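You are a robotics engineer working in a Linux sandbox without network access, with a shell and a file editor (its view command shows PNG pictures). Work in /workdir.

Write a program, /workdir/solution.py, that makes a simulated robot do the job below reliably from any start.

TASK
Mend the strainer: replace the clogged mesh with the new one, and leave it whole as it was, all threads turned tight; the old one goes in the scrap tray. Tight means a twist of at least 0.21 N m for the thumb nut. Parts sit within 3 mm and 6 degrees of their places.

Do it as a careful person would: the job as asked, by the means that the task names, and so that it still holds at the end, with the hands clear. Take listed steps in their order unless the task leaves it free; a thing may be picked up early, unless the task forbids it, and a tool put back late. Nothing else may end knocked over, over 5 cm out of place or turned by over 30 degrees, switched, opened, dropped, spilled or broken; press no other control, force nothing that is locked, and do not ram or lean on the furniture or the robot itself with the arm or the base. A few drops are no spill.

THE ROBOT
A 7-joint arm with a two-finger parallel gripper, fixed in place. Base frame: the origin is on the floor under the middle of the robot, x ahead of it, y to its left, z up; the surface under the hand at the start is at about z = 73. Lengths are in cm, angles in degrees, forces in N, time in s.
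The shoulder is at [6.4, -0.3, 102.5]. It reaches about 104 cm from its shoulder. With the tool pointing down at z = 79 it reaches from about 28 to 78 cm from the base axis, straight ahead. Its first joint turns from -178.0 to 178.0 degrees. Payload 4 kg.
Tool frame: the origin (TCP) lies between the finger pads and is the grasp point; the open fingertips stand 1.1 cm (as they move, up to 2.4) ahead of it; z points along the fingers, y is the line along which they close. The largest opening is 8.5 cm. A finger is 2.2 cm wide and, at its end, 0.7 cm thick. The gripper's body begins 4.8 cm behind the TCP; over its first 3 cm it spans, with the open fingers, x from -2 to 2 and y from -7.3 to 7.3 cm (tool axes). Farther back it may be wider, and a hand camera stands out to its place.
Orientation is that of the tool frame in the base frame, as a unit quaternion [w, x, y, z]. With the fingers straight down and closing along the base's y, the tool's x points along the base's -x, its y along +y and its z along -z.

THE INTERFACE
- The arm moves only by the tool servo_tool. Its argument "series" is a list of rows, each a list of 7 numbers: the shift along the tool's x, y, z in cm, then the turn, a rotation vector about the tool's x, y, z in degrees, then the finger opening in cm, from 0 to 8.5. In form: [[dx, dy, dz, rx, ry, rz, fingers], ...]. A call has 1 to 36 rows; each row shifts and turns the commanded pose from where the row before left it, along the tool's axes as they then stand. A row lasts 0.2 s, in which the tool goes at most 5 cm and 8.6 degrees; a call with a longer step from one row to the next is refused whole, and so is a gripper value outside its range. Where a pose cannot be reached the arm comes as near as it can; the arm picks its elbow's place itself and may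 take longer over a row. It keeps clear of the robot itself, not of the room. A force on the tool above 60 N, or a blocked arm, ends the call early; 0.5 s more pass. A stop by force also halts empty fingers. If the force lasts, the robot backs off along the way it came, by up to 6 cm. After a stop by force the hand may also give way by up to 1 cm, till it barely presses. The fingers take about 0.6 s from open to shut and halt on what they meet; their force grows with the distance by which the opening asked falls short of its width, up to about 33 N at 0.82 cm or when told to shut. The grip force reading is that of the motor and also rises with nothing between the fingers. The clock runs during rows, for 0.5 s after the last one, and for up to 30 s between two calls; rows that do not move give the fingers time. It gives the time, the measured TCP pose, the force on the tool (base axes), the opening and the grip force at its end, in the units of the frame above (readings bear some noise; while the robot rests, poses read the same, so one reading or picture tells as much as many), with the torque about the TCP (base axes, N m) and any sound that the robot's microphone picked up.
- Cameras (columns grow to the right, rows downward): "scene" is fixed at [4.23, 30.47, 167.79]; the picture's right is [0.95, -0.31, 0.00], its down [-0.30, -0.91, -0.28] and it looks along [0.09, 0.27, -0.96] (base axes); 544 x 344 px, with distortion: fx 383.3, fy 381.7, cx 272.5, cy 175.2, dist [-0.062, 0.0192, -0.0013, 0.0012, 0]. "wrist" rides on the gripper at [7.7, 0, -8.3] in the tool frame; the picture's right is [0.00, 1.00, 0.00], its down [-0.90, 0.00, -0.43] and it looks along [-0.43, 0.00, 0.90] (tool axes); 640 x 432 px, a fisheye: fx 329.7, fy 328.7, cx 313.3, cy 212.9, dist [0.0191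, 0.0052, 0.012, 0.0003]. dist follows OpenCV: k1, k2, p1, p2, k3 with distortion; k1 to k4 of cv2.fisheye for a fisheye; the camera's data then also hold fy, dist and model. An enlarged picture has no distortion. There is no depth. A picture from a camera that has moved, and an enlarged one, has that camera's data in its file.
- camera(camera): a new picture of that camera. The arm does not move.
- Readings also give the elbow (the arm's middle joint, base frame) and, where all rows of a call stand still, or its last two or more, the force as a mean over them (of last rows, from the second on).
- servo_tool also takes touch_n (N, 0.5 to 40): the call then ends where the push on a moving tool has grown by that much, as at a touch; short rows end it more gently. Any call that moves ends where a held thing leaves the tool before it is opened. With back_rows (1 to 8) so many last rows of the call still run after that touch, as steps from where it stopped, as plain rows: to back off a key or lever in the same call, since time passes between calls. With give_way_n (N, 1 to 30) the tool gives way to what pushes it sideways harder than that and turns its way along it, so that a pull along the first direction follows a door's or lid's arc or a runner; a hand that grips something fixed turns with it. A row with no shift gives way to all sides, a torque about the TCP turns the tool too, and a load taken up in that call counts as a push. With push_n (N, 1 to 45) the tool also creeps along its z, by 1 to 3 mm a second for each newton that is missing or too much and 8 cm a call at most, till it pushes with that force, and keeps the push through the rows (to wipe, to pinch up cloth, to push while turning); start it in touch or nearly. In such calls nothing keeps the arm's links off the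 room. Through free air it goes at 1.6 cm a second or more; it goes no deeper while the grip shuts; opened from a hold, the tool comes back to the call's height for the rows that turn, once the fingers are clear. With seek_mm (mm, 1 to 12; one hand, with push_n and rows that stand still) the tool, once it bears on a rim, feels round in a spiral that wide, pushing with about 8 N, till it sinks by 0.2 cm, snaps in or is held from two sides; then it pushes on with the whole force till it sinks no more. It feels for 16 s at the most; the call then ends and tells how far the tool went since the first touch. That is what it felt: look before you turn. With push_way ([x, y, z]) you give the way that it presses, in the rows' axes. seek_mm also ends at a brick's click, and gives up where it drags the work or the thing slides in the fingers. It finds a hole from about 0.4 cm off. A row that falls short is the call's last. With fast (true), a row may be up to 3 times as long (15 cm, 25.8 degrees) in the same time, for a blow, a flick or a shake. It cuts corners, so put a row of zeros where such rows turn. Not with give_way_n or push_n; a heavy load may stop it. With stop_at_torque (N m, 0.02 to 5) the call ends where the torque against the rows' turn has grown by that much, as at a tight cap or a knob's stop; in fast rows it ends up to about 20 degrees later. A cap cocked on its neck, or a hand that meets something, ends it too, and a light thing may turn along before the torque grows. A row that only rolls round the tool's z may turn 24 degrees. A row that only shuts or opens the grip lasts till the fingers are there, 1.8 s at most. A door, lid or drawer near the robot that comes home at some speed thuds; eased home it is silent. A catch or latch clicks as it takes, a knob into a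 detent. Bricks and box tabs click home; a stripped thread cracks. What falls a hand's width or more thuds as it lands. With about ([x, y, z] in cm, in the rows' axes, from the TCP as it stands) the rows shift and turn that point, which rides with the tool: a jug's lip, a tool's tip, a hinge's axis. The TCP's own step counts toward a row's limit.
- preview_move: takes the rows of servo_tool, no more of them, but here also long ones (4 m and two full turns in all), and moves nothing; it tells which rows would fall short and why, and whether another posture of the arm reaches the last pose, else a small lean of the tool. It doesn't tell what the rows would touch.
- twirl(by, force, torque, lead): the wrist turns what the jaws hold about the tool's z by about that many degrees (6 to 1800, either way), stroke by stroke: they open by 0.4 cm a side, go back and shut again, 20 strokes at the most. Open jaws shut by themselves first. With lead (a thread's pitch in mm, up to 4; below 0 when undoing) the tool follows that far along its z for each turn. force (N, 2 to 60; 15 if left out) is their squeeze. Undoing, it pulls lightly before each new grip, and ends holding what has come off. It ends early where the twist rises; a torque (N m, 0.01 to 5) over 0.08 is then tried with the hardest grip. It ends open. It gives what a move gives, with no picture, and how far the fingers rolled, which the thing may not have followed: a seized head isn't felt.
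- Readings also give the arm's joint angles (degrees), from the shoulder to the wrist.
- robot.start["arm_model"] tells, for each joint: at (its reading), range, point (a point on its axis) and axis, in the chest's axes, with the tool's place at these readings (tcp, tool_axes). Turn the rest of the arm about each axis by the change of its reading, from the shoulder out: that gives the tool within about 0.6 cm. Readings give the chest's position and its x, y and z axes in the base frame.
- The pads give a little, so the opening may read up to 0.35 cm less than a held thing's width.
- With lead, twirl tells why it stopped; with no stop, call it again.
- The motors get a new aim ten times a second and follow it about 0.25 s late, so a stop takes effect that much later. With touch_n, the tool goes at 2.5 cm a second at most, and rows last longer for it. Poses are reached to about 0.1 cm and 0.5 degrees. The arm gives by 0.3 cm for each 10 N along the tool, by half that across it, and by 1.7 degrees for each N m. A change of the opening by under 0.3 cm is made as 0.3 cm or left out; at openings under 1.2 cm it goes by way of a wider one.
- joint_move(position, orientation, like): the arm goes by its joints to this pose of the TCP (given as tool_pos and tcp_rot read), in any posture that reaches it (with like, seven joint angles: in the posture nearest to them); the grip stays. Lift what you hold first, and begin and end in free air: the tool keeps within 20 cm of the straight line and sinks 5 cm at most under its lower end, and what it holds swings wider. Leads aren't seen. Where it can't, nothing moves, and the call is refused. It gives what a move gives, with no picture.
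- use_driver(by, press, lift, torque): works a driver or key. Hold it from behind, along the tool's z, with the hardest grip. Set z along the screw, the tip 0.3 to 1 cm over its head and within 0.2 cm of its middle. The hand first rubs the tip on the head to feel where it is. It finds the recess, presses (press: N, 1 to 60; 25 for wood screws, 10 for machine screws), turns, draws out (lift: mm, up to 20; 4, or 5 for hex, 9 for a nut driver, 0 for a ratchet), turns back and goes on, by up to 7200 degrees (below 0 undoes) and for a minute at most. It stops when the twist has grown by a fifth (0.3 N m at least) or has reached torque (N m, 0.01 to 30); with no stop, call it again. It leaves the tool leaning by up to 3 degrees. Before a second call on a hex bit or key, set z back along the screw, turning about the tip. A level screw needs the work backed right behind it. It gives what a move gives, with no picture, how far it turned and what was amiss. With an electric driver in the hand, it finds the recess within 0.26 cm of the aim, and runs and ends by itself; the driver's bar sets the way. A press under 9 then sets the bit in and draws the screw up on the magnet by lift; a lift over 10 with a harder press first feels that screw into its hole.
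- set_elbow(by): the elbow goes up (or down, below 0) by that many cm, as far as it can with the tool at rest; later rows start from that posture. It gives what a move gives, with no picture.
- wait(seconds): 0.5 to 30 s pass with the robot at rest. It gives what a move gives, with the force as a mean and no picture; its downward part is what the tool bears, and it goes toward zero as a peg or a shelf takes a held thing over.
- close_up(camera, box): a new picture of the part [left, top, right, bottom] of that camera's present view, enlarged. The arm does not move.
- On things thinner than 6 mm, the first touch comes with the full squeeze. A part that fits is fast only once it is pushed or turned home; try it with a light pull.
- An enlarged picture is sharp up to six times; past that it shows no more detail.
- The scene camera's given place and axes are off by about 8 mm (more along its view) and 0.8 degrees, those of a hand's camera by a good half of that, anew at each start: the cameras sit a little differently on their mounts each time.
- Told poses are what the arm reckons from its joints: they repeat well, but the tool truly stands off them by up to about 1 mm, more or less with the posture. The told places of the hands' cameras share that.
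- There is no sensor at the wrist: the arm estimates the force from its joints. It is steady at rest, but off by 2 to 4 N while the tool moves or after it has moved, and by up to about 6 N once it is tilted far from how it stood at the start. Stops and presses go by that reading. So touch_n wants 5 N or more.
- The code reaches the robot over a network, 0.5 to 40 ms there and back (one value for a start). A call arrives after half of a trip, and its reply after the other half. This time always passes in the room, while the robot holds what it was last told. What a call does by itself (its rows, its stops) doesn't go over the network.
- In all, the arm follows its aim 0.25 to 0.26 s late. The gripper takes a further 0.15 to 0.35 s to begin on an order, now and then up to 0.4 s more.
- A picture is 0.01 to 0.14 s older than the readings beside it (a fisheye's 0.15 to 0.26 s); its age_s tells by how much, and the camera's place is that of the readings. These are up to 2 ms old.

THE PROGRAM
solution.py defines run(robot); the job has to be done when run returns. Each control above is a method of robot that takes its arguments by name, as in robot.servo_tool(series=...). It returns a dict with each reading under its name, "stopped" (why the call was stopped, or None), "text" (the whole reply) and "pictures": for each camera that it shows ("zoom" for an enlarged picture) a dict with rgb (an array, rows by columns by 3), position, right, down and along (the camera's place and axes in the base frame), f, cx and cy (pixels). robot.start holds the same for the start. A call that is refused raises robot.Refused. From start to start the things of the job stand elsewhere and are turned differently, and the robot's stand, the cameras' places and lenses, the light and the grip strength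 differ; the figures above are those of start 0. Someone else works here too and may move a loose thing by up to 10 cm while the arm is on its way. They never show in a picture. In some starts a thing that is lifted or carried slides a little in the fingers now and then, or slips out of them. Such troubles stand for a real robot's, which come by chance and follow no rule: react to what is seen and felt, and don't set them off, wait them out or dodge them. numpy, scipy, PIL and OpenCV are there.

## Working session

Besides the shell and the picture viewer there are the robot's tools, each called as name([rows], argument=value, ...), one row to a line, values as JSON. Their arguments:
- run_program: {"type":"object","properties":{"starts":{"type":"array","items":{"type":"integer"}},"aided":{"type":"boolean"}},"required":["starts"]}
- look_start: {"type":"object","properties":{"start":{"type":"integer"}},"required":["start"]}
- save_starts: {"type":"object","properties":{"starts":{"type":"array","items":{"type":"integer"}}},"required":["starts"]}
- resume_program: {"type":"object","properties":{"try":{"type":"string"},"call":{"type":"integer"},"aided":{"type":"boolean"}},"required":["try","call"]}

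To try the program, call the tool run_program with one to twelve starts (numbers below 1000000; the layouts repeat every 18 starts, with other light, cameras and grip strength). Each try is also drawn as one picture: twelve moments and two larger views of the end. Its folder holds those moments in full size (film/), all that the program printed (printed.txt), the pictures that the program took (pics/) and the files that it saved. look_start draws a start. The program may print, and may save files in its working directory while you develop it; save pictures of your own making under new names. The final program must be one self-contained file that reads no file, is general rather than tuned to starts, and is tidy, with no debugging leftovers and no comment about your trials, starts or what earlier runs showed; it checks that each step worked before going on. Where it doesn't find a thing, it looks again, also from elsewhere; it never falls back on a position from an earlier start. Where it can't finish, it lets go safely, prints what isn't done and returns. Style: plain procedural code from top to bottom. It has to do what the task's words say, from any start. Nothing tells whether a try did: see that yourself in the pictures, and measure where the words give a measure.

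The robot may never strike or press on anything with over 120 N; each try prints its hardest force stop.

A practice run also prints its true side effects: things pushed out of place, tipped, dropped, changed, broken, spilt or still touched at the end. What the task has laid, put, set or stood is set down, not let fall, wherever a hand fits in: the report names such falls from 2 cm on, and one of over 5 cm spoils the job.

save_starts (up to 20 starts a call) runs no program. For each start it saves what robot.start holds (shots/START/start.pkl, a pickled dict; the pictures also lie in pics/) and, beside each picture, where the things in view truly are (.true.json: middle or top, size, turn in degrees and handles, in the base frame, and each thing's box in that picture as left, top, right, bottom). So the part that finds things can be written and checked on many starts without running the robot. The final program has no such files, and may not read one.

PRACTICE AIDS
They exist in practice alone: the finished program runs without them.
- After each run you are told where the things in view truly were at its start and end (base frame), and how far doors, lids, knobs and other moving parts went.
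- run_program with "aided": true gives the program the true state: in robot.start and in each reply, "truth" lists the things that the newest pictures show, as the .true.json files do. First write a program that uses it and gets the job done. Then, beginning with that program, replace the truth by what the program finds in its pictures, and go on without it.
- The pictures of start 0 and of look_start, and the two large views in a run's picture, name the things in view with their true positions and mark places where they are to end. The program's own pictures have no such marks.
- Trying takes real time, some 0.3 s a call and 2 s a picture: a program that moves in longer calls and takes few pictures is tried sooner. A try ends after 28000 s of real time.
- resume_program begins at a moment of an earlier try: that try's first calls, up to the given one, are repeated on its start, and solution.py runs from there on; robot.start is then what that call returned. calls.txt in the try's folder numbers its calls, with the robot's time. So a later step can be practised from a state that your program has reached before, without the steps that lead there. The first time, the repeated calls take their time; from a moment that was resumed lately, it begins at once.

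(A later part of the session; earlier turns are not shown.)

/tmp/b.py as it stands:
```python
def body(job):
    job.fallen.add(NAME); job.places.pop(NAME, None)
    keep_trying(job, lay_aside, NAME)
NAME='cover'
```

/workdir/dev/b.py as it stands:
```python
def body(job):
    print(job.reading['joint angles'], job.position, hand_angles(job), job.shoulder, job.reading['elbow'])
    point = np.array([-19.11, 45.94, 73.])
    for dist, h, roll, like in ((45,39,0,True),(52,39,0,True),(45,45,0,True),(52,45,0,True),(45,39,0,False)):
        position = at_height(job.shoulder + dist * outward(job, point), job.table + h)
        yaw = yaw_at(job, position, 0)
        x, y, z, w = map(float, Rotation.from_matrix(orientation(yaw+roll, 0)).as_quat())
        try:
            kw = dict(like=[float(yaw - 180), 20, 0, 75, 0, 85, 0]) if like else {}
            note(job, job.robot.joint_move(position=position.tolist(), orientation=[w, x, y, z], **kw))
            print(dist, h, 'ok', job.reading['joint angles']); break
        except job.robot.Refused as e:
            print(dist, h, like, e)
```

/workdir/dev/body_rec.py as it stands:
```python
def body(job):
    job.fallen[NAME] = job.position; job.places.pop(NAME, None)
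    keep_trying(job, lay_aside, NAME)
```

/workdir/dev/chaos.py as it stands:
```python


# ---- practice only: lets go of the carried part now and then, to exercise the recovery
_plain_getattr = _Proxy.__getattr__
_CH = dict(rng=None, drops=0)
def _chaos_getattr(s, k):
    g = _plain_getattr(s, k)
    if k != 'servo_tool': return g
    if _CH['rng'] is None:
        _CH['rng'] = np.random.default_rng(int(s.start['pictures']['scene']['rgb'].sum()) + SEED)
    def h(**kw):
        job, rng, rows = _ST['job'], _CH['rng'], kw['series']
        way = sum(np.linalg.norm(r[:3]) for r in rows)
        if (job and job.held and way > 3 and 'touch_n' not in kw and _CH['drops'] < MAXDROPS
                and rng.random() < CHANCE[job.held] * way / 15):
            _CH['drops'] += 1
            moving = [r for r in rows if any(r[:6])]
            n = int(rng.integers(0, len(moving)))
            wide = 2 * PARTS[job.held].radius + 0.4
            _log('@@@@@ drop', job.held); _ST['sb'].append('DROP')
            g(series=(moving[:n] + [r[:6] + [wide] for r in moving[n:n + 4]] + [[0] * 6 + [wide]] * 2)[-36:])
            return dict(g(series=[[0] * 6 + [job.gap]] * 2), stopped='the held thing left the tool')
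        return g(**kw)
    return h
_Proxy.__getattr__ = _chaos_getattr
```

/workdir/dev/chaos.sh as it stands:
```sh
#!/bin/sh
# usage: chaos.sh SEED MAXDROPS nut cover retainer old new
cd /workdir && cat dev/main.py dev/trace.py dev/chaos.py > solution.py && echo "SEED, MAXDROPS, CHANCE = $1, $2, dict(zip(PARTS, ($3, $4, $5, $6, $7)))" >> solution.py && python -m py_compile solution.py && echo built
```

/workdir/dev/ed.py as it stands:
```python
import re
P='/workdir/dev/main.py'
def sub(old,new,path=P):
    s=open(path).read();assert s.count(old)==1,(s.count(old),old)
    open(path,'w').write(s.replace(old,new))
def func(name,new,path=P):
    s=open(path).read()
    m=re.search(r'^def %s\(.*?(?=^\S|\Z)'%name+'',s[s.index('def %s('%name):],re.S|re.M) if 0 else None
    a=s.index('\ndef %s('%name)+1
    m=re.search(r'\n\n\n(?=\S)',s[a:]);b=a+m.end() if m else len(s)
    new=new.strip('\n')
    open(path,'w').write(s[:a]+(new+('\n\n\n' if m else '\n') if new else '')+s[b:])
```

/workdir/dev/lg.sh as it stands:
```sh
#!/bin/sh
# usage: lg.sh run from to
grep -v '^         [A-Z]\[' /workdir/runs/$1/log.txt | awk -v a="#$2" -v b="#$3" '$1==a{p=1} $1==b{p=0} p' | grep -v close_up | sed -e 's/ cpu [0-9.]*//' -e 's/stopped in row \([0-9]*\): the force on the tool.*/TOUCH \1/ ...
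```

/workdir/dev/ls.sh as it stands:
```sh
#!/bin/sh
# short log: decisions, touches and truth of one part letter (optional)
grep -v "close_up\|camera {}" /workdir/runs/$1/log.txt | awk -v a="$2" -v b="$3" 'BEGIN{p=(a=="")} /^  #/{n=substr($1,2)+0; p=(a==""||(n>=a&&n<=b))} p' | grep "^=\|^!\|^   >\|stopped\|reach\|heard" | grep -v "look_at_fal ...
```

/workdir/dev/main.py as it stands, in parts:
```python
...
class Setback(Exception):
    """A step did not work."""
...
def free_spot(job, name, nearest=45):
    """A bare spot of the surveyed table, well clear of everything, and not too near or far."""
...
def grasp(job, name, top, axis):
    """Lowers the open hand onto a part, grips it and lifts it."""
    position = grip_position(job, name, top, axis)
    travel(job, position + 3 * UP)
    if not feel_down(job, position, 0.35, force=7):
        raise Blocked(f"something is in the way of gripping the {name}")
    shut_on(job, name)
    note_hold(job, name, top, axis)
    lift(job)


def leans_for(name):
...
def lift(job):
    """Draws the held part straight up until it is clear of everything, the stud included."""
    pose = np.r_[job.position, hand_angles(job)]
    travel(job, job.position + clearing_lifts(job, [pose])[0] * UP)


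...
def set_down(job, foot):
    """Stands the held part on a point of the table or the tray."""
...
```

```bash
cd /workdir; head -c 600 runs/024_start65/printed.txt; echo; head -c 600 runs/024_start66/printed.txt; echo; (echo 'NAME="cover"'; cat dev/body_rec.py) > dev/b.py; N=$(grep -o "slipped out of the fingers #[0-9]*" runs/024_start65/printed.txt | tail -1 | grep -o "[0-9]*$"); echo $N; python dev/resume.py 024_start65 $N dev/b.py
```

```text
Stopped: the cover is no longer where it was seen. Not done: take off the cover, take off the retainer, put the clogged mesh in the tray, fit the new mesh, refit the retainer, refit the cover, start the nut on its thread, tighten the nut.
calls 341 DROP; the nut slipped out of the fingers #63; the nut is no longer where it was seen #84; DROP; heard thud #128; the cover slipped out of the fingers #130; the cover is no longer where it was seen #147; the cover is no longer where it was seen #166; the cover is no longer where it was seen #224; the cover is no longer where it was seen #282; the cov
Stopped: the cover is no longer where it was seen. Not done: take off the cover, take off the retainer, put the clogged mesh in the tray, fit the new mesh, refit the retainer, refit the cover, start the nut on its thread, tighten the nut.
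calls 381 DROP; the cover slipped out of the fingers #81; DROP; heard thud #104; the cover slipped out of the fingers #106; the cover is no longer where it was seen #136; the cover is no longer where it was seen #195; the cover is no longer where it was seen #253; the cover is no longer where it was seen #321; the cover is no longer where it was seen #380

130
built 124 lay_aside cover ['cover', 'retainer', 'old mesh', 'new mesh', 'nut']
```

resume_program(try="024_start65", call=130)

```text
start 65: the program ran to its end; ended at 495 s after 28 calls; force stops 0; side effects: none; picture: runs/026_start65/film.png
truly, at the start (base frame, cm): new mesh middle [30.0, 49.9, 76.1], turned -180.0 degrees; strainer cover middle [55.9, 39.0, 80.7], turned -45.0 degrees; thumb nut middle [55.9, 39.0, 86.1], turned -45.0 degrees; clogged mesh middle [55.9, 39.0, 79.9], turned -45.0 degrees; scrap top [69.0, 20.9, 73.4], turned -52.0 degrees; neck seal middle [26.9, 61.6, 73.6], turned -45.0 degrees; valve ball middle [19.5, 64.8, 74.3], turned -45.0 degrees; ball rest middle [19.5, 64.8, 73.4], turned 135.0 degrees
truly, at the end (base frame, cm): new mesh middle [30.0, 49.9, 76.1], turned -180.0 degrees; mesh retainer middle [55.9, 39.0, 83.7], turned -45.0 degrees; strainer cover middle [41.2, 46.0, 77.7], turned -28.0 degrees; thumb nut middle [40.6, 35.0, 73.8], turned 8.0 degrees; clogged mesh middle [55.9, 39.0, 79.9], turned -45.0 degrees; scrap top [69.0, 20.9, 73.4], turned -52.0 degrees; neck seal middle [26.9, 61.6, 73.6], turned -45.0 degrees; pump head middle [34.9, 74.1, 74.3], turned -135.0 degrees; screw collar middle [27.3, 70.4, 74.8], turned 135.0 degrees; valve ball middle [19.5, 64.8, 74.3], turned -45.0 degrees; ball rest middle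 [19.5, 64.8, 73.4], turned 135.0 degrees; leaflet middle [77.7, 53.0, 86.3], turned -57.0 degrees; scrap tray middle [69.0, 20.9, 74.1], turned -52.0 degrees; dispenser pot middle [16.3, 78.6, 78.4], turned -45.0 degrees
calls 158
```

resume_program(try="024_start66", call=106)

```text
start 66: the program ran to its end; ended at 566 s after 111 calls; force stops 0; side effects: none; picture: runs/027_start66/film.png
truly, at the start (base frame, cm): new mesh middle [64.2, 11.4, 76.1], turned -15.0 degrees; mesh retainer middle [67.1, -7.0, 83.7], turned -90.0 degrees; strainer cover middle [67.1, -7.0, 80.7], turned -90.0 degrees; thumb nut middle [67.1, -7.0, 86.1], turned -90.0 degrees; clogged mesh middle [67.1, -7.0, 79.9], turned -90.0 degrees; scrap top [69.6, -20.1, 73.4], turned -95.0 degrees; scrap tray middle [69.6, -20.1, 74.1], turned -95.0 degrees
truly, at the end (base frame, cm): new mesh middle [64.2, 11.4, 76.1], turned -15.0 degrees; mesh retainer middle [67.1, -7.1, 83.7], turned -90.0 degrees; strainer cover middle [67.1, -7.1, 82.4], turned -83.0 degrees; thumb nut middle [51.6, -7.1, 73.8], turned -10.0 degrees; clogged mesh middle [67.1, -6.9, 79.9], turned -91.0 degrees; scrap top [69.6, -20.1, 73.4], turned -95.0 degrees
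 _run(p)
         ~~~~^^^
  File "solution.py", line 1413, in _run
    body(job)
    ~~~~^^^^^
  File "solution.py", line 1402, in body
    keep_trying(job, lay_aside, NAME)
    ~~~~~~~~~~~^^^^^^^^^^^^^^^^^^^^^^
  File "solution.py", line 1137, in keep_trying
    return step(job, *arguments)
  File "solution.py", line 1363, in g
    try: out = f(*a, **kw)
               ~^^^^^^^^^^
  File "solution.py", line 1186, in lay_aside
    fetch(job, name, None)
    ~~~~~^^^^^^^^^^^^^^^^^
  File "solution.py", line 1097, in fetch
    pick_up(job, name, goal)
    ~~~~~~~^^^^^^^^^^^^^^^^^
  File "solution.py", line 995, in pick_up
    top, axis = locate(job, name)
                ~~~~~~^^^^^^^^^^^
  File "solution.py", line 778, in locate
    return search(job, name)
  File "solution.py", line 763, in search
    raise Setback(f"the {name} was not found")
<run_path>.Setback: the cover was not found

calls 241 the cover was not found #185; the cover was not found #241
```

```bash
cd /workdir; bash dev/ls.sh 027_start66 | head -50; ls runs/027_start66/pics | grep png | head -30 | tr '\n' ' '; bash dev/ls.sh 026_start65 | head -30
```

```text
===== lay_aside cover
   > likely_feet cover [[66.6, -7.1, 73.0], [73.1, -10.6, 73.0], [74.1, -8.1, 73.0], [74.1, -5.6, 73.0], [73.1, -3.1, 73.0]]
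   > likely_feet cover []
   > likely_feet cover [[67.2, -10.3, 73.0], [69.2, -11.8, 73.0], [66.2, -12.8, 73.0], [68.7, -15.3, 73.0], [72.2, -18.8, 73.0]]
   > likely_feet cover [[68.6, -4.0, 73.0], [71.6, -2.0, 73.0], [69.1, -0.5, 73.0], [77.6, -2.0, 73.0], [87.6, -1.0, 73.0]]
   > likely_feet cover [[65.5, -7.0, 73.0], [59.0, -10.5, 73.0], [58.0, -8.0, 73.0], [58.0, -5.5, 73.0], [58.5, -3.0, 73.0]]
   > likely_feet cover [[78.4, -3.6, 73.0], [86.9, -3.1, 73.0]]
   > likely_feet cover [[71.2, -2.6, 73.0], [72.7, 0.9, 73.0], [75.2, 0.4, 73.0], [82.2, -29.6, 73.0], [36.7, 0.9, 73.0]]
!!!!! setback the cover was not found
===== lay_aside cover
   > likely_feet cover [[66.6, -7.1, 73.0], [73.1, -10.6, 73.0], [74.1, -8.1, 73.0], [71.6, -12.6, 73.0], [74.1, -5.6, 73.0]]
   > likely_feet cover []
   > likely_feet cover [[67.2, -10.3, 73.0], [69.2, -11.8, 73.0], [66.2, -13.3, 73.0], [68.2, -15.3, 73.0], [73.2, -17.8, 73.0]]
   > look_at_fallen cover foot [66.11 -7.61 75.96] axis [ 0.01 -0.14  0.99] sup 0.55
   > likely_feet cover [[68.6, -4.0, 73.0], [71.6, -2.5, 73.0], [69.1, -0.5, 73.0], [77.6, -2.0, 73.0], [87.1, -1.0, 73.0]]
   > likely_feet cover [[65.5, -7.0, 73.0], [58.0, -8.0, 73.0], [58.0, -5.5, 73.0], [78.0, -1.5, 73.0], [87.0, -1.5, 73.0]]
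   > look_at_fallen cover foot [77.2  -2.   75.96] axis [ 1.    0.05 -0.07] sup 0.51
   > likely_feet cover [[77.4, -2.1, 73.0], [78.9, -4.6, 73.0], [86.4, -3.6, 73.0]]
   > likely_feet cover [[70.7, -2.6, 73.0], [72.7, 0.9, 73.0], [75.2, 0.4, 73.0], [82.2, -29.6, 73.0], [37.2, 0.9, 73.0]]
!!!!! setback the cover was not found
127_wrist.png 128_zoom.png 129_zoom.png 130_zoom.png 131_zoom.png 132_zoom.png 133_zoom.png 134_zoom.png 136_wrist.png 137_zoom.png 138_zoom.png 141_wrist.png 142_zoom.png 143_zoom.png 144_zoom.png 145_zoom.png 146_zoom.png 147_zoom.png 148_zoom.png 150_wrist.png 151_zoom.png 152_zoom.png 153_zoom.png 154_zoom.png 155_zoom.png 157_zoom.png 158_zoom.png 160_wrist.png 161_zoom.png 162_zoom.png ===== lay_aside cover
   > likely_feet cover [[56.0, 38.4, 76.0], [54.0, 36.9, 83.0], [60.0, 45.4, 73.0], [63.0, 42.9, 73.0], [64.0, 40.4, 73.0]]
   > look_at_fallen cover foot [55.99 38.5  77.69] axis [-0.01 -0.04  1.  ] sup 0.93
   > look_at_fallen cover foot [55.95 38.47 77.75] axis [-0.01 -0.04  1.  ] sup 0.92
   > look_at_fallen cover foot [55.98 38.49 77.69] axis [-0.01 -0.04  1.  ] sup 0.93
   > look_at_fallen cover foot [56.17 39.08 77.44] axis [-0.01 -0.14  0.99] sup 0.94
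   > choose_turn cover roll 0 lean 0
   > fit_part cover top [55.96 38.29 86.92] axis [-0. -0.  1.] sup 0.51 col 1.00 
   > look_at_fallen cover foot [56.01 39.03 77.34] axis [-0.   -0.15  0.99] sup 0.94
   > note_hold hold [-0.16  0.   -0.23] upright -5
   > clearing_lifts [24.1]
   > free_spot [41.33 45.87 72.96]
   > choose_turn cover roll 0 lean -5
   > clearing_lifts [24.1 24.  24.  23.8 23.9 22.  18.3 17.3 16.4 15.4 14.5 13.6 12.6]
   > fit_part cover top [41.47 45.87 85.83] axis [0. 0. 1.] sup 0.48 col 1.00 
   > fit_part cover top [41.47 45.87 85.83] axis [0. 0. 1.] sup 0.48 col 1.00 
   > measure_hold hold [-0.16  0.   -0.23] lean -5.3
  #155 servo {'touch_n': 6.5, 'n': 36} t 491.8 [41.36, 46.05, 81.94] F [0.9, 1.8, 1.1] tz 0.09 gap 5.56 26.2 q [47, 53, -11, 66, 10, 67, -6] TOUCH 34
   > fit_part cover top [41.28 45.97 82.32] axis [0. 0. 1.] sup 0.99 col 1.00 
```

```bash
cd /workdir; sed -n 1,30p runs/027_start66/log.txt | cut -c1-200; bash dev/lg.sh 024_start66 104 137 | cut -c1-170; python - <<'EOF'
from PIL import Image
a=[Image.open('/workdir/runs/027_start66/pics/'+n) for n in ('127_wrist.png','128_zoom.png','130_zoom.png')]
a=[i.resize((int(i.width*432/i.height),432)) for i in a]
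m=Image.new('RGB',(sum(i.width for i in a),432));x=0
for i in a: m.paste(i,(x,0));x+=i.width
m.save('/workdir/dev/m.png')
EOF
```

```text
===== lay_aside cover
  #131 servo {'n': 7} t 395.4 [57.28, -5.95, 111.01] F [-0.9, 1.4, 1.5] tz -0.08 gap 8.52 0.0 q [-5, 19, 2, 72, -1, 77, 1]  
  #132 camera {}
   > likely_feet cover [[66.6, -7.1, 73.0], [73.1, -10.6, 73.0], [74.1, -8.1, 73.0], [74.1, -5.6, 73.0], [73.1, -3.1, 73.0]] cpu 1.1
  #133 close_up {'box': [0, 169, 100, 270]}
   > look_at_fallen cover foot [57.62 39.64 75.96] axis [ 0.   -0.01 -1.  ] sup 0.00 cpu 1.5
  #134 close_up {'box': [0, 171, 103, 274]}
   > look_at_fallen cover foot [57.14 40.98 75.96] axis [-0.  0. -1.] sup 0.00 cpu 1.5
  #135 close_up {'box': [247, 34, 386, 173]}
   > look_at_fallen cover foot [65.86 -8.47 72.96] axis [ 0.12  0.97 -0.23] sup 0.43 cpu 1.5
  #136 close_up {'box': [270, 0, 405, 135]}
   > look_at_fallen cover foot [71.77 -9.8  72.96] axis [-0.01 -0.   -1.  ] sup 0.00 cpu 1.6
  #137 close_up {'box': [251, 0, 386, 134]}
   > look_at_fallen cover foot [74.18 -6.85 72.96] axis [-1.   -0.04 -0.03] sup 0.27 cpu 1.5
  #138 close_up {'box': [232, 0, 367, 135]}
   > look_at_fallen cover foot [74.14 -4.16 72.96] axis [-0.98 -0.18 -0.  ] sup 0.28 cpu 1.5
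  #139 close_up {'box': [214, 0, 350, 135]}
   > look_at_fallen cover foot [72.46 -3.12 72.96] axis [-0.    0.01 -1.  ] sup 0.00 cpu 1.5
  #140 servo {'n': 7} t 409.0 [41.22, -4.09, 110.96] F [0.7, 2.0, 0.3] tz 0.01 gap 8.52 0.2 q [-5, -3, 2, 99, 0, 72, 0]  
  #141 camera {}
   > likely_feet cover [] cpu 0.9
  #142 close_up {'box': [0, 70, 102, 173]}
   > look_at_fallen cover foot [54.99 40.04 75.96] axis [ 0.01  0.02 -1.  ] sup 0.00 cpu 1.5
  #143 close_up {'box': [0, 69, 105, 174]}
   > look_at_fallen cover foot [54.21 37.53 78.43] axis [-0.01 -0.01 -1.  ] sup 0.00 cpu 1.5
  #144 servo {'n': 8} t 414.9 [52.15, 13.03, 111.0] F [-1.4, 2.0, -0.1] tz -0.33 gap 8.52 0.1 q [9, 14, -10, 80, 3, 74, -2]  
  #145 camera {}
   > likely_feet cover [[67.2, -10.3, 73.0], [69.2, -11.8, 73.0], [66.2, -12.8, 73.0], [68.7, -15.3, 73.0], [72.2, -18.8, 73.0]] cpu 1.1
  #146 close_up {'box': [77, 39, 206, 168]}
   > look_at_fallen cover foot [57.85 37.01 75.96] axis [ 0.    0.01 -1.  ] sup 0.00 cpu 1.5
  #104 servo {'n': 12} t 389.5 [67.11, -7.07, 96.68] F [-1.6, 2.2, -0.2] tz 0.06 gap 5.96 0.1 q7 1.3  {'heard': 'thud'}
  #105 servo {'n': 2} t 391.0 [67.11, -7.06, 96.66] F [-1.6, 2.4, -0.2] tz 0.06 gap 0.0 32.2 q7 1.3  
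  #106 wait {'seconds': 2} t 393.5 [67.11, -7.07, 96.66] F [-1.5, 2.2, -0.2] tz 0.06 gap 0.0 32.0 q7 1.3  
!!!!! setback the cover slipped out of the fingers
===== lay_aside cover
  #107 servo {'n': 7} t 395.4 [57.18, -5.81, 111.03] F [-0.9, 1.4, 0.7] tz -0.08 gap 8.52 0.0 q7 0.7  
  #108 camera {}
   > likely_feet cover [[67.1, -8.0, 76.0], [74.6, -5.5, 73.0], [75.6, -8.5, 73.0], [72.6, -14.0, 73.0], [75.1, -11.0, 73.0]]
   > look_at_fallen cover foot [67.07 -7.87 77.75] axis [-0.01 -0.02  1.  ] sup 0.77
   > look_at_fallen cover foot [67.12 -7.85 77.69] axis [-0.02 -0.03  1.  ] sup 0.78
   > look_at_fallen cover foot [67.12 -7.83 77.7 ] axis [-0.02 -0.03  1.  ] sup 0.80
   > look_at_fallen cover foot [75.55 -6.99 72.96] axis [-0.01  0.02 -1.  ] sup 0.00
   > look_at_fallen cover foot [75.32 -9.25 72.96] axis [-0.99  0.13 -0.01] sup 0.32
   > look_at_fallen cover foot [ 73.72 -12.3   72.96] axis [-0.84  0.55  0.02] sup 0.13
   > look_at_fallen cover foot [75.17 -9.65 72.96] axis [-0.98  0.19 -0.03] sup 0.25
  #116 servo {'n': 7} t 408.1 [41.25, -4.02, 110.96] F [0.0, 2.3, 0.8] tz -0.25 gap 8.52 0.0 q7 -0.1  
  #117 camera {}
   > likely_feet cover []
   > look_at_fallen cover foot [67.01 -6.81 75.96] axis [ 0.03  0.03 -1.  ] sup 0.00
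   > look_at_fallen cover foot [66.99 -6.79 75.96] axis [ 0.04  0.01 -1.  ] sup 0.00
  #120 servo {'n': 8} t 414.0 [52.03, 13.03, 111.01] F [-1.7, 1.2, 0.9] tz -0.19 gap 8.52 0.1 q7 -1.8  
  #121 camera {}
   > likely_feet cover [[67.6, -9.0, 76.0], [66.6, -5.0, 83.0], [70.6, -12.7, 73.0], [67.6, -13.7, 73.0], [70.1, -15.7, 73.0]]
   > look_at_fallen cover foot [66.93 -7.18 77.39] axis [ 0.   -0.19  0.98] sup 0.88
   > look_at_fallen cover foot [66.91 -7.13 77.44] axis [ 0.   -0.19  0.98] sup 0.88
   > look_at_fallen cover foot [66.94 -7.18 77.37] axis [ 0.   -0.19  0.98] sup 0.89
   > look_at_fallen cover foot [65.74 -5.26 82.95] axis [-0.   -0.01  1.  ] sup 0.27
   > look_at_fallen cover foot [ 68.72 -11.26  72.96] axis [ 0.    0.02 -1.  ] sup 0.22
   > look_at_fallen cover foot [ 67.8  -13.02  72.96] axis [0.93 0.37 0.06] sup 0.46
   > look_at_fallen cover foot [ 68.93 -16.01  72.96] axis [ 0.17  0.69 -0.7 ] sup 0.40
  #129 servo {'n': 5} t 426.9 [58.73, 6.46, 111.01] F [-1.6, 1.4, -0.1] tz -0.17 gap 8.52 0.0 q7 -1.4  
  #130 camera {}
   > look_at_fallen cover foot [67.02 -7.12 77.44] axis [ 0.   -0.19  0.98] sup 0.91
   > choose_turn cover roll 0 lean 0
  #132 servo {'touch_n': 12, 'n': 36} t 436.4 [64.77, -4.01, 97.93] F [-1.8, 1.6, 1.2] tz 0.1 gap 7.85 0.1 q7 0.2  
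  #133 servo {'touch_n': 12, 'n': 14} t 439.7 [67.01, -8.08, 92.94] F [-1.9, 0.4, 0.0] tz -0.04 gap 7.85 0.0 q7 0.1  
  #134 servo {'touch_n': 12, 'n': 3} t 440.8 [66.98, -8.08, 91.68] F [0.2, 1.3, 0.8] tz -0.11 gap 7.85 0.0 q7 0.1  
  #135 servo {'n': 3} t 441.9 [67.1, -7.94, 91.1] F [-1.8, 0.9, 1.0] tz 0.05 gap 7.85 0.0 q7 0.0  
   > fit_part cover top [67.04 -8.   86.89] axis [ 0. -0.  1.] sup 0.49 col 1.00 err [-0.06 -0.9  -0.18]
!!!!! setback the cover is no longer where it was seen
===== lay_aside cover
```

View /workdir/dev/m.png

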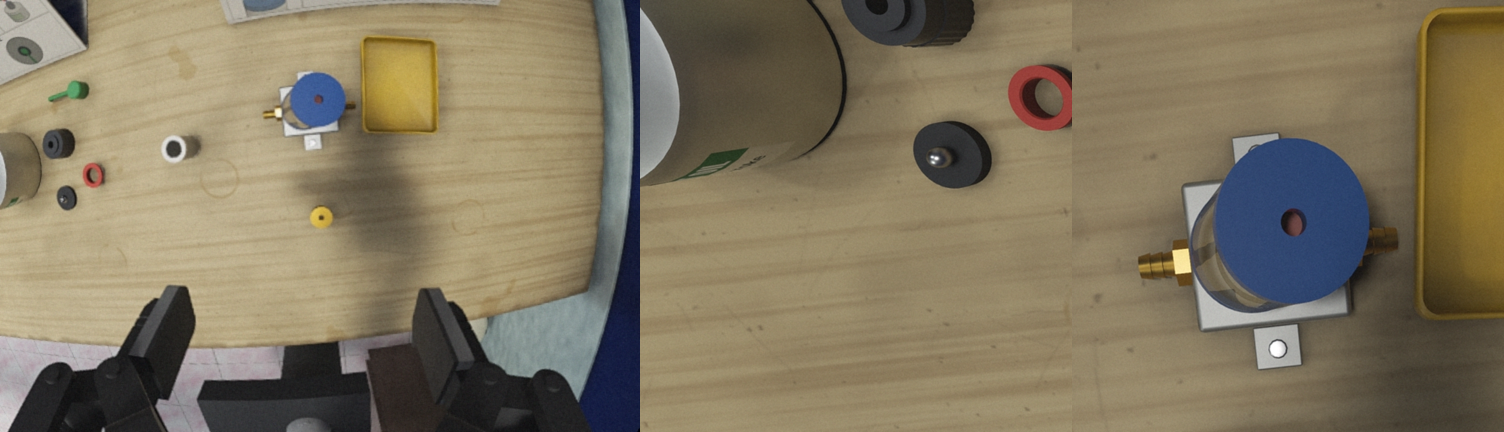

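```bash
cd /workdir/dev; python - <<'EOF'
from ed import *
sub('''        lift(job)
        raise Setback(f"the {name} does not go onto its seat")''','''        lift(job)
        set_down(job, free_spot(job, name))
        raise Setback(f"the {name} does not go onto its seat")''')
EOF
cd ..; python dev/resume.py 024_start66 106 dev/b.py
```

```text
built 100 lay_aside cover ['nut', 'retainer', 'old mesh', 'new mesh']
```

resume_program(try="024_start66", call=106)

```text
start 66: the program ran to its end; ended at 450 s after 28 calls; force stops 0; side effects: none; picture: runs/028_start66/film.png
truly, at the start (base frame, cm): new mesh middle [64.2, 11.4, 76.1], turned -15.0 degrees; mesh retainer middle [67.1, -7.0, 83.7], turned -90.0 degrees; strainer cover middle [67.1, -7.0, 80.7], turned -90.0 degrees; thumb nut middle [67.1, -7.0, 86.1], turned -90.0 degrees; clogged mesh middle [67.1, -7.0, 79.9], turned -90.0 degrees; scrap top [69.6, -20.1, 73.4], turned -95.0 degrees; scrap tray middle [69.6, -20.1, 74.1], turned -95.0 degrees
truly, at the end (base frame, cm): new mesh middle [64.2, 11.4, 76.1], turned -15.0 degrees; mesh retainer middle [67.1, -7.1, 83.7], turned -85.0 degrees; strainer cover middle [56.2, 4.1, 77.7], turned -75.0 degrees; thumb nut middle [51.6, -7.1, 73.8], turned -10.0 degrees; clogged mesh middle [67.1, -7.0, 79.9], turned -91.0 degrees; scrap top [69.6, -20.1, 73.4], turned -95.0 degrees; neck seal middle [62.6, 29.5, 73.6], turned -90.0 degrees; scrap tray middle [69.6, -20.1, 74.1], turned -95.0 degrees; valve ball middle [59.6, 37.0, 74.3], turned -90.0 degrees; ball rest middle [59.6, 37.0, 73.4], turned 90.0 degrees; screw collar middle [69.1, 35.5, 74.8], turned 90.0 degrees; pump head middle [77.1, 32.7, 74.3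], turned -180.0 degrees; leaflet middle [91.9, -17.4, 86.3], turned -88.0 degrees
calls 134
```

```bash
cd /workdir; tail -1 runs/024_start64/solution.py; P=$(tail -1 runs/024_start64/solution.py | grep -o "[0-9][0-9.]*" | tr '\n' ' '); echo $P; sh dev/chaos.sh $P; tail -1 solution.py
```

```text
SEED, MAXDROPS, CHANCE = 3, 4, dict(zip(PARTS, (0.12, 0.2, 0.06, 0.3, 0.35)))
3 4 0.12 0.2 0.06 0.3 0.35
built
SEED, MAXDROPS, CHANCE = 3, 4, dict(zip(PARTS, (0.12, 0.2, 0.06, 0.3, 0.35)))
```

run_program(starts=[64,69,71,72,73,74,76,77,78,79,80,81], aided=true)

```text
start 64: the program ran to its end; ended at 1189 s after 419 calls; force stops 0; side effects: none; picture: runs/029_start64/film.png
truly, at the start (base frame, cm): new mesh middle [74.1, -9.7, 76.1], turned -147.0 degrees; strainer cover middle [67.1, -7.0, 80.7], turned -90.0 degrees; thumb nut middle [67.1, -7.0, 86.1], turned -90.0 degrees; clogged mesh middle [67.1, -7.0, 79.9], turned -90.0 degrees; scrap top [58.0, 8.3, 73.4], turned -96.0 degrees; scrap tray middle [58.0, 8.3, 74.1], turned -96.0 degrees
truly, at the end (base frame, cm): new mesh middle [67.1, -7.0, 79.9], turned -131.0 degrees; strainer cover middle [67.1, -7.0, 80.7], turned 19.0 degrees; thumb nut middle [67.1, -7.0, 86.1], turned 50.0 degrees; clogged mesh middle [58.3, 8.5, 76.5], turned -74.0 degrees; scrap top [58.0, 8.3, 73.4], turned -96.0 degrees; scrap tray middle [58.0, 8.3, 74.1], turned -96.0 degrees; leaflet middle [91.6, 3.3, 86.3], turned -82.0 degrees; neck seal middle [62.6, 29.5, 73.6], turned -90.0 degrees
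The strainer is mended.
calls 419 DROP; the cover slipped out of the fingers #82; DROP; the cover slipped out of the fingers #108; the cover is no longer where it was seen #232; DROP; the cover slipped out of the fingers #249; DROP; the cover slipped out of the fingers #275; twist 0.46

start 69: the program ran to its end; ended at 1249 s after 466 calls; force stops 0; side effects: none; picture: runs/029_start69/film.png
truly, at the start (base frame, cm): new mesh middle [46.7, 7.2, 76.1], turned -46.0 degrees; strainer cover middle [62.1, -7.0, 80.7], turned -90.0 degrees; thumb nut middle [62.1, -7.0, 86.1], turned -90.0 degrees; clogged mesh middle [62.1, -7.0, 79.9], turned -90.0 degrees; scrap top [56.8, -24.0, 73.4], turned -60.0 degrees; neck seal middle [57.6, 29.5, 73.6], turned -90.0 degrees; valve ball middle [54.6, 37.0, 74.3], turned -90.0 degrees; ball rest middle [54.6, 37.0, 73.4], turned 90.0 degrees; screw collar middle [64.1, 35.5, 74.8], turned 90.0 degrees
truly, at the end (base frame, cm): new mesh middle [62.1, -7.0, 79.9], turned 100.0 degrees; strainer cover middle [62.2, -7.0, 80.7], turned -87.0 degrees; thumb nut middle [62.1, -7.0, 86.1], turned 69.0 degrees; clogged mesh middle [57.0, -24.1, 76.5], turned -116.0 degrees; scrap top [56.8, -24.0, 73.4], turned -60.0 degrees; leaflet middle [87.4, -9.5, 86.3], turned -103.0 degrees; scrap tray middle [56.8, -24.0, 74.1], turned -60.0 degrees; neck seal middle [57.6, 29.5, 73.6], turned -90.0 degrees
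The strainer is mended.
calls 466 DROP; the nut slipped out of the fingers #63; DROP; heard thud #146; the old mesh slipped out of the fingers #148; the old mesh slipped out of the fingers #185; DROP; the new mesh slipped out of the fingers #243; DROP; the new mesh slipped out of the fingers #268; heard thud #292; the new mesh slipped out of the fingers #293; the fingers did not close on the cover #395; twist 0.53

start 71: the program ran to its end; ended at 1259 s after 459 calls; force stops 0; side effects: none; picture: runs/029_start71/film.png
truly, at the start (base frame, cm): new mesh middle [34.0, 56.4, 76.1], turned 27.0 degrees; strainer cover middle [52.4, 42.5, 80.7], turned -45.0 degrees; thumb nut middle [52.4, 42.5, 86.1], turned -45.0 degrees; clogged mesh middle [52.4, 42.5, 79.9], turned -45.0 degrees; scrap top [56.5, 27.3, 73.4], turned -59.0 degrees
truly, at the end (base frame, cm): new mesh middle [52.4, 42.6, 79.9], turned 91.0 degrees; strainer cover middle [52.4, 42.5, 80.7], turned -45.0 degrees; thumb nut middle [52.4, 42.5, 86.1], turned 81.0 degrees; clogged mesh middle [56.5, 27.3, 76.5], turned -74.0 degrees; scrap top [56.5, 27.3, 73.4], turned -59.0 degrees; leaflet middle [62.7, 64.2, 86.3], turned -39.0 degrees; scrap tray middle [56.5, 27.3, 74.1], turned -59.0 degrees
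The strainer is mended.
calls 459 DROP; heard thud, thud #140; the new mesh slipped out of the fingers #142; DROP; the new mesh slipped out of the fingers #221; DROP; the new mesh slipped out of the fingers #248; DROP; the new mesh slipped out of the fingers #302; twist 0.49

start 72: the program ran to its end; ended at 599 s after 213 calls; force stops 0; side effects: none; picture: runs/029_start72/film.png
truly, at the start (base frame, cm): new mesh middle [0.6, 54.4, 76.1], turned -81.0 degrees; mesh retainer middle [7.0, 62.1, 83.7], turned 0.0 degrees; strainer cover middle [7.0, 62.1, 80.7], turned 0.0 degrees; thumb nut middle [7.0, 62.1, 86.1], turned 0.0 degrees; clogged mesh middle [7.0, 62.1, 79.9], turned 0.0 degrees; scrap top [25.0, 58.4, 73.4], turned 28.0 degrees
truly, at the end (base frame, cm): new mesh middle [0.8, 54.3, 76.1], turned -80.0 degrees; mesh retainer middle [7.0, 62.1, 83.7], turned 0.0 degrees; strainer cover middle [-23.8, 44.2, 77.7], turned 112.0 degrees; thumb nut middle [12.5, 47.7, 73.8], turned -7.0 degrees; clogged mesh middle [7.0, 62.1, 79.9], turned 0.0 degrees; scrap top [25.0, 58.4, 73.4], turned 28.0 degrees; neck seal middle [-29.5, 57.6, 73.6], turned 0.0 degrees; valve ball middle [-37.0, 54.6, 74.3], turned 0.0 degrees; ball rest middle [-37.0, 54.6, 73.4], turned 180.0 degrees; screw collar middle [-35.5, 64.1, 74.8], turned 180.0 degrees
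Stopped: the arm did not get where it should. Not done: take off the cover, take off the retainer, put the clogged mesh in the tray, fit the new mesh, refit the retainer, refit the cover, start the nut on its thread, tighten the nut.
calls 189 DROP; heard thud #80; the cover slipped out of the fingers #82; DROP; the cover slipped out of the fingers #107; the cover is no longer where it was seen #126; the arm did not get where it should #185; the arm did not get where it should #186; the arm did not get where it should #187; the arm did not get where it should #188; the arm did not get where it should #189

start 73: the program ran to its end; ended at 970 s after 537 calls; force stops 0; side effects: none; picture: runs/029_start73/film.png
truly, at the start (base frame, cm): new mesh middle [52.6, 59.8, 76.1], turned 152.0 degrees; mesh retainer middle [52.4, 42.5, 83.7], turned -45.0 degrees; strainer cover middle [52.4, 42.5, 80.7], turned -45.0 degrees; thumb nut middle [52.4, 42.5, 86.1], turned -45.0 degrees; clogged mesh middle [52.4, 42.5, 79.9], turned -45.0 degrees; scrap top [54.8, 26.2, 73.4], turned -58.0 degrees
truly, at the end (base frame, cm): new mesh middle [46.3, 64.2, 74.8], turned -125.0 degrees; mesh retainer middle [23.3, 50.1, 73.7], turned -16.0 degrees; strainer cover middle [37.9, 47.9, 77.7], turned -31.0 degrees; thumb nut middle [37.9, 36.9, 73.8], turned 145.0 degrees; clogged mesh middle [55.1, 26.2, 76.5], turned -59.0 degrees; leaflet middle [67.1, 67.4, 86.3], turned -43.0 degrees; neck seal middle [23.4, 65.1, 73.6], turned -45.0 degrees; pump head middle [31.4, 77.7, 74.3], turned -135.0 degrees; screw collar middle [23.8, 74.0, 74.8], turned 135.0 degrees; valve ball middle [16.0, 68.3, 74.3], turned -45.0 degrees; ball rest middle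 [16.0, 68.3, 73.4], turned 135.0 degrees; scrap tray middle [54.8, 26.2, 74.1], turned -58.0 degrees; dispenser pot middle [12.8, 82.1, 78.4], turned -45.0 degrees
Stopped: the arm did not get where it should. Not done: fit the new mesh, refit the retainer, refit the cover, start the nut on its thread, tighten the nut.
calls 537 DROP; the new mesh slipped out of the fingers #141; the arm did not get where it should #160; the arm did not get where it should #193; the arm did not get where it should #273; the arm did not get where it should #359; the new mesh is no longer where it was seen #450; the arm did not get where it should #536

start 74: the program ran to its end; ended at 870 s after 265 calls; force stops 0; side effects: none; picture: runs/029_start74/film.png
truly, at the start (base frame, cm): new mesh middle [45.3, -3.4, 76.1], turned -23.0 degrees; strainer cover middle [57.1, -12.0, 80.7], turned -90.0 degrees; thumb nut middle [57.1, -12.0, 86.1], turned -90.0 degrees; clogged mesh middle [57.1, -12.0, 79.9], turned -90.0 degrees; scrap top [53.2, -26.4, 73.4], turned -70.0 degrees; scrap tray middle [53.2, -26.4, 74.1], turned -70.0 degrees
truly, at the end (base frame, cm): new mesh middle [57.1, -12.0, 79.9], turned -63.0 degrees; strainer cover middle [57.2, -12.0, 80.7], turned -91.0 degrees; thumb nut middle [57.1, -12.0, 86.1], turned 163.0 degrees; clogged mesh middle [53.3, -26.8, 76.5], turned -106.0 degrees; scrap top [53.2, -26.4, 73.4], turned -70.0 degrees; scrap tray middle [53.2, -26.4, 74.1], turned -70.0 degrees; leaflet middle [85.5, -16.3, 86.3], turned -94.0 degrees; neck seal middle [52.6, 24.5, 73.6], turned -90.0 degrees
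The strainer is mended.
calls 265 DROP; the new mesh slipped out of the fingers #141; twist 0.44

start 76: the program ran to its end; ended at 941 s after 310 calls; force stops 0; side effects: none; picture: runs/029_start76/film.png
truly, at the start (base frame, cm): new mesh middle [38.8, 48.7, 76.1], turned 16.0 degrees; mesh retainer middle [52.4, 42.5, 83.7], turned -45.0 degrees; strainer cover middle [52.4, 42.5, 80.7], turned -45.0 degrees; thumb nut middle [52.4, 42.5, 86.1], turned -45.0 degrees; clogged mesh middle [52.4, 42.5, 79.9], turned -45.0 degrees; scrap top [62.3, 24.4, 73.4], turned -78.0 degrees
truly, at the end (base frame, cm): new mesh middle [52.4, 42.5, 79.9], turned -45.0 degrees; strainer cover middle [52.4, 42.5, 80.7], turned -43.0 degrees; thumb nut middle [52.4, 42.5, 86.1], turned 160.0 degrees; clogged mesh middle [62.5, 24.3, 76.5], turned -64.0 degrees; scrap top [62.4, 24.4, 73.4], turned -78.0 degrees; leaflet middle [68.5, 57.8, 86.3], turned -40.0 degrees; scrap tray middle [62.4, 24.4, 74.1], turned -78.0 degrees; neck seal middle [23.4, 65.1, 73.6], turned -45.0 degrees
The strainer is mended.
calls 310 DROP; the cover slipped out of the fingers #81; DROP; heard thud #166; the new mesh slipped out of the fingers #168; twist 0.44

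start 77: the program ran to its end; ended at 1175 s after 418 calls; force stops 0; side effects: none; picture: runs/029_start77/film.png
truly, at the start (base frame, cm): new mesh middle [68.3, -15.7, 76.1], turned 34.0 degrees; strainer cover middle [62.1, -7.0, 80.7], turned -90.0 degrees; thumb nut middle [62.1, -7.0, 86.1], turned -90.0 degrees; clogged mesh middle [62.1, -7.0, 79.9], turned -90.0 degrees; scrap top [63.6, -30.6, 73.4], turned -93.0 degrees
truly, at the end (base frame, cm): new mesh middle [62.2, -7.0, 79.9], turned 86.0 degrees; strainer cover middle [62.1, -7.0, 80.7], turned -90.0 degrees; thumb nut middle [62.1, -7.0, 86.1], turned -172.0 degrees; clogged mesh middle [65.1, -29.5, 75.2], turned -95.0 degrees; scrap top [63.8, -30.6, 73.4], turned -93.0 degrees; leaflet middle [86.8, -16.3, 86.3], turned -97.0 degrees; scrap tray middle [63.8, -30.6, 74.1], turned -93.0 degrees; neck seal middle [57.6, 29.5, 73.6], turned -90.0 degrees
The strainer is mended.
calls 418 DROP; the old mesh slipped out of the fingers #122; DROP; the retainer slipped out of the fingers #200; DROP; the retainer slipped out of the fingers #223; DROP; heard thud #290; the nut slipped out of the fingers #292; twist 0.51

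start 78: the program ran to its end; ended at 1388 s after 559 calls; force stops 0; side effects: none; picture: runs/029_start78/film.png
truly, at the start (base frame, cm): new mesh middle [48.4, 55.6, 76.1], turned 163.0 degrees; mesh retainer middle [52.4, 42.5, 83.7], turned -45.0 degrees; strainer cover middle [52.4, 42.5, 80.7], turned -45.0 degrees; thumb nut middle [52.4, 42.5, 86.1], turned -45.0 degrees; clogged mesh middle [52.4, 42.5, 79.9], turned -45.0 degrees; scrap top [64.5, 23.6, 73.4], turned -64.0 degrees
truly, at the end (base frame, cm): new mesh middle [52.4, 42.5, 79.9], turned -50.0 degrees; strainer cover middle [52.5, 42.6, 80.7], turned -45.0 degrees; thumb nut middle [52.4, 42.5, 86.1], turned 98.0 degrees; clogged mesh middle [64.9, 23.8, 76.5], turned -99.0 degrees; scrap top [64.5, 23.6, 73.4], turned -64.0 degrees; leaflet middle [77.0, 54.6, 86.3], turned -53.0 degrees; scrap tray middle [64.5, 23.6, 74.1], turned -64.0 degrees; neck seal middle [23.4, 65.1, 73.6], turned -45.0 degrees
The strainer is mended.
calls 559 DROP; heard thud, thud #120; the old mesh slipped out of the fingers #122; DROP; the old mesh slipped out of the fingers #184; the old mesh is no longer where it was seen #251; DROP; the new mesh slipped out of the fingers #314; DROP; the new mesh slipped out of the fingers #342; twist 0.42

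start 79: the program ran to its end; ended at 1300 s after 529 calls; force stops 0; side effects: os old was dropped, not set down; picture: runs/029_start79/film.png
truly, at the start (base frame, cm): new mesh middle [50.7, 47.2, 76.1], turned 129.0 degrees; mesh retainer middle [59.5, 42.5, 83.7], turned -45.0 degrees; strainer cover middle [59.5, 42.5, 80.7], turned -45.0 degrees; thumb nut middle [59.5, 42.5, 86.1], turned -45.0 degrees; clogged mesh middle [59.5, 42.5, 79.9], turned -45.0 degrees; scrap top [70.6, 30.6, 73.4], turned -7.0 degrees
truly, at the end (base frame, cm): new mesh middle [59.5, 42.5, 79.9], turned 30.0 degrees; mesh retainer middle [59.5, 42.6, 83.7], turned -44.0 degrees; strainer cover middle [59.5, 42.5, 80.7], turned -44.0 degrees; thumb nut middle [59.5, 42.5, 86.1], turned 124.0 degrees; clogged mesh middle [71.2, 30.4, 76.5], turned 66.0 degrees; scrap top [70.6, 30.6, 73.4], turned -7.0 degrees; scrap tray middle [70.6, 30.6, 74.1], turned -7.0 degrees; leaflet middle [80.7, 54.0, 86.3], turned -45.0 degrees; neck seal middle [30.5, 65.1, 73.6], turned -45.0 degrees
The strainer is mended.
calls 529 DROP; the old mesh slipped out of the fingers #122; DROP; the old mesh slipped out of the fingers #159; DROP; the old mesh slipped out of the fingers #195; DROP; heard thud #338; the old mesh slipped out of the fingers #340; twist 0.46

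start 80: the program ran to its end; ended at 1177 s after 423 calls; force stops 0; side effects: none; picture: runs/029_start80/film.png
truly, at the start (base frame, cm): new mesh middle [67.4, -25.7, 76.1], turned -158.0 degrees; strainer cover middle [62.1, -7.0, 80.7], turned -90.0 degrees; thumb nut middle [62.1, -7.0, 86.1], turned -90.0 degrees; clogged mesh middle [62.1, -7.0, 79.9], turned -90.0 degrees; scrap top [62.2, 12.8, 73.4], turned -128.0 degrees
truly, at the end (base frame, cm): new mesh middle [62.1, -7.0, 79.9], turned 98.0 degrees; strainer cover middle [62.2, -7.0, 80.7], turned -83.0 degrees; thumb nut middle [62.1, -7.0, 86.1], turned 49.0 degrees; clogged mesh middle [62.4, 13.1, 76.5], turned -84.0 degrees; scrap top [62.2, 12.8, 73.4], turned -128.0 degrees; leaflet middle [85.8, -16.3, 86.3], turned -92.0 degrees; scrap tray middle [62.2, 12.8, 74.1], turned -128.0 degrees; neck seal middle [57.6, 29.5, 73.6], turned -90.0 degrees
The strainer is mended.
calls 423 DROP; heard thud #78; the cover slipped out of the fingers #80; the cover slipped out of the fingers #102; DROP; the retainer slipped out of the fingers #145; DROP; heard thud #211; the new mesh slipped out of the fingers #213; the new mesh is no longer where it was seen #262; DROP; the nut slipped out of the fingers #358; twist 0.55

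start 81: the program ran to its end; ended at 1196 s after 411 calls; force stops 0; side effects: none; picture: runs/029_start81/film.png
truly, at the start (base frame, cm): new mesh middle [12.7, -62.7, 76.1], turned -162.0 degrees; strainer cover middle [28.4, -59.5, 80.7], turned -135.0 degrees; thumb nut middle [28.4, -59.5, 86.1], turned -135.0 degrees; clogged mesh middle [28.4, -59.5, 79.9], turned -135.0 degrees; scrap top [16.4, -76.5, 73.4], turned -131.0 degrees
truly, at the end (base frame, cm): new mesh middle [28.4, -59.5, 79.9], turned -97.0 degrees; strainer cover middle [28.4, -59.5, 80.7], turned -135.0 degrees; thumb nut middle [28.4, -59.5, 86.1], turned 141.0 degrees; clogged mesh middle [16.6, -76.6, 76.5], turned -149.0 degrees; scrap top [16.4, -76.5, 73.4], turned -131.0 degrees; leaflet middle [37.0, -84.7, 86.3], turned -134.0 degrees; scrap tray middle [16.4, -76.5, 74.1], turned -131.0 degrees; neck seal middle [51.0, -30.5, 73.6], turned -135.0 degrees
The strainer is mended.
calls 411 DROP; the new mesh slipped out of the fingers #142; DROP; heard thud #168; the new mesh slipped out of the fingers #170; DROP; the new mesh slipped out of the fingers #198; DROP; heard thud #249; the new mesh slipped out of the fingers #251; twist 0.46
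```

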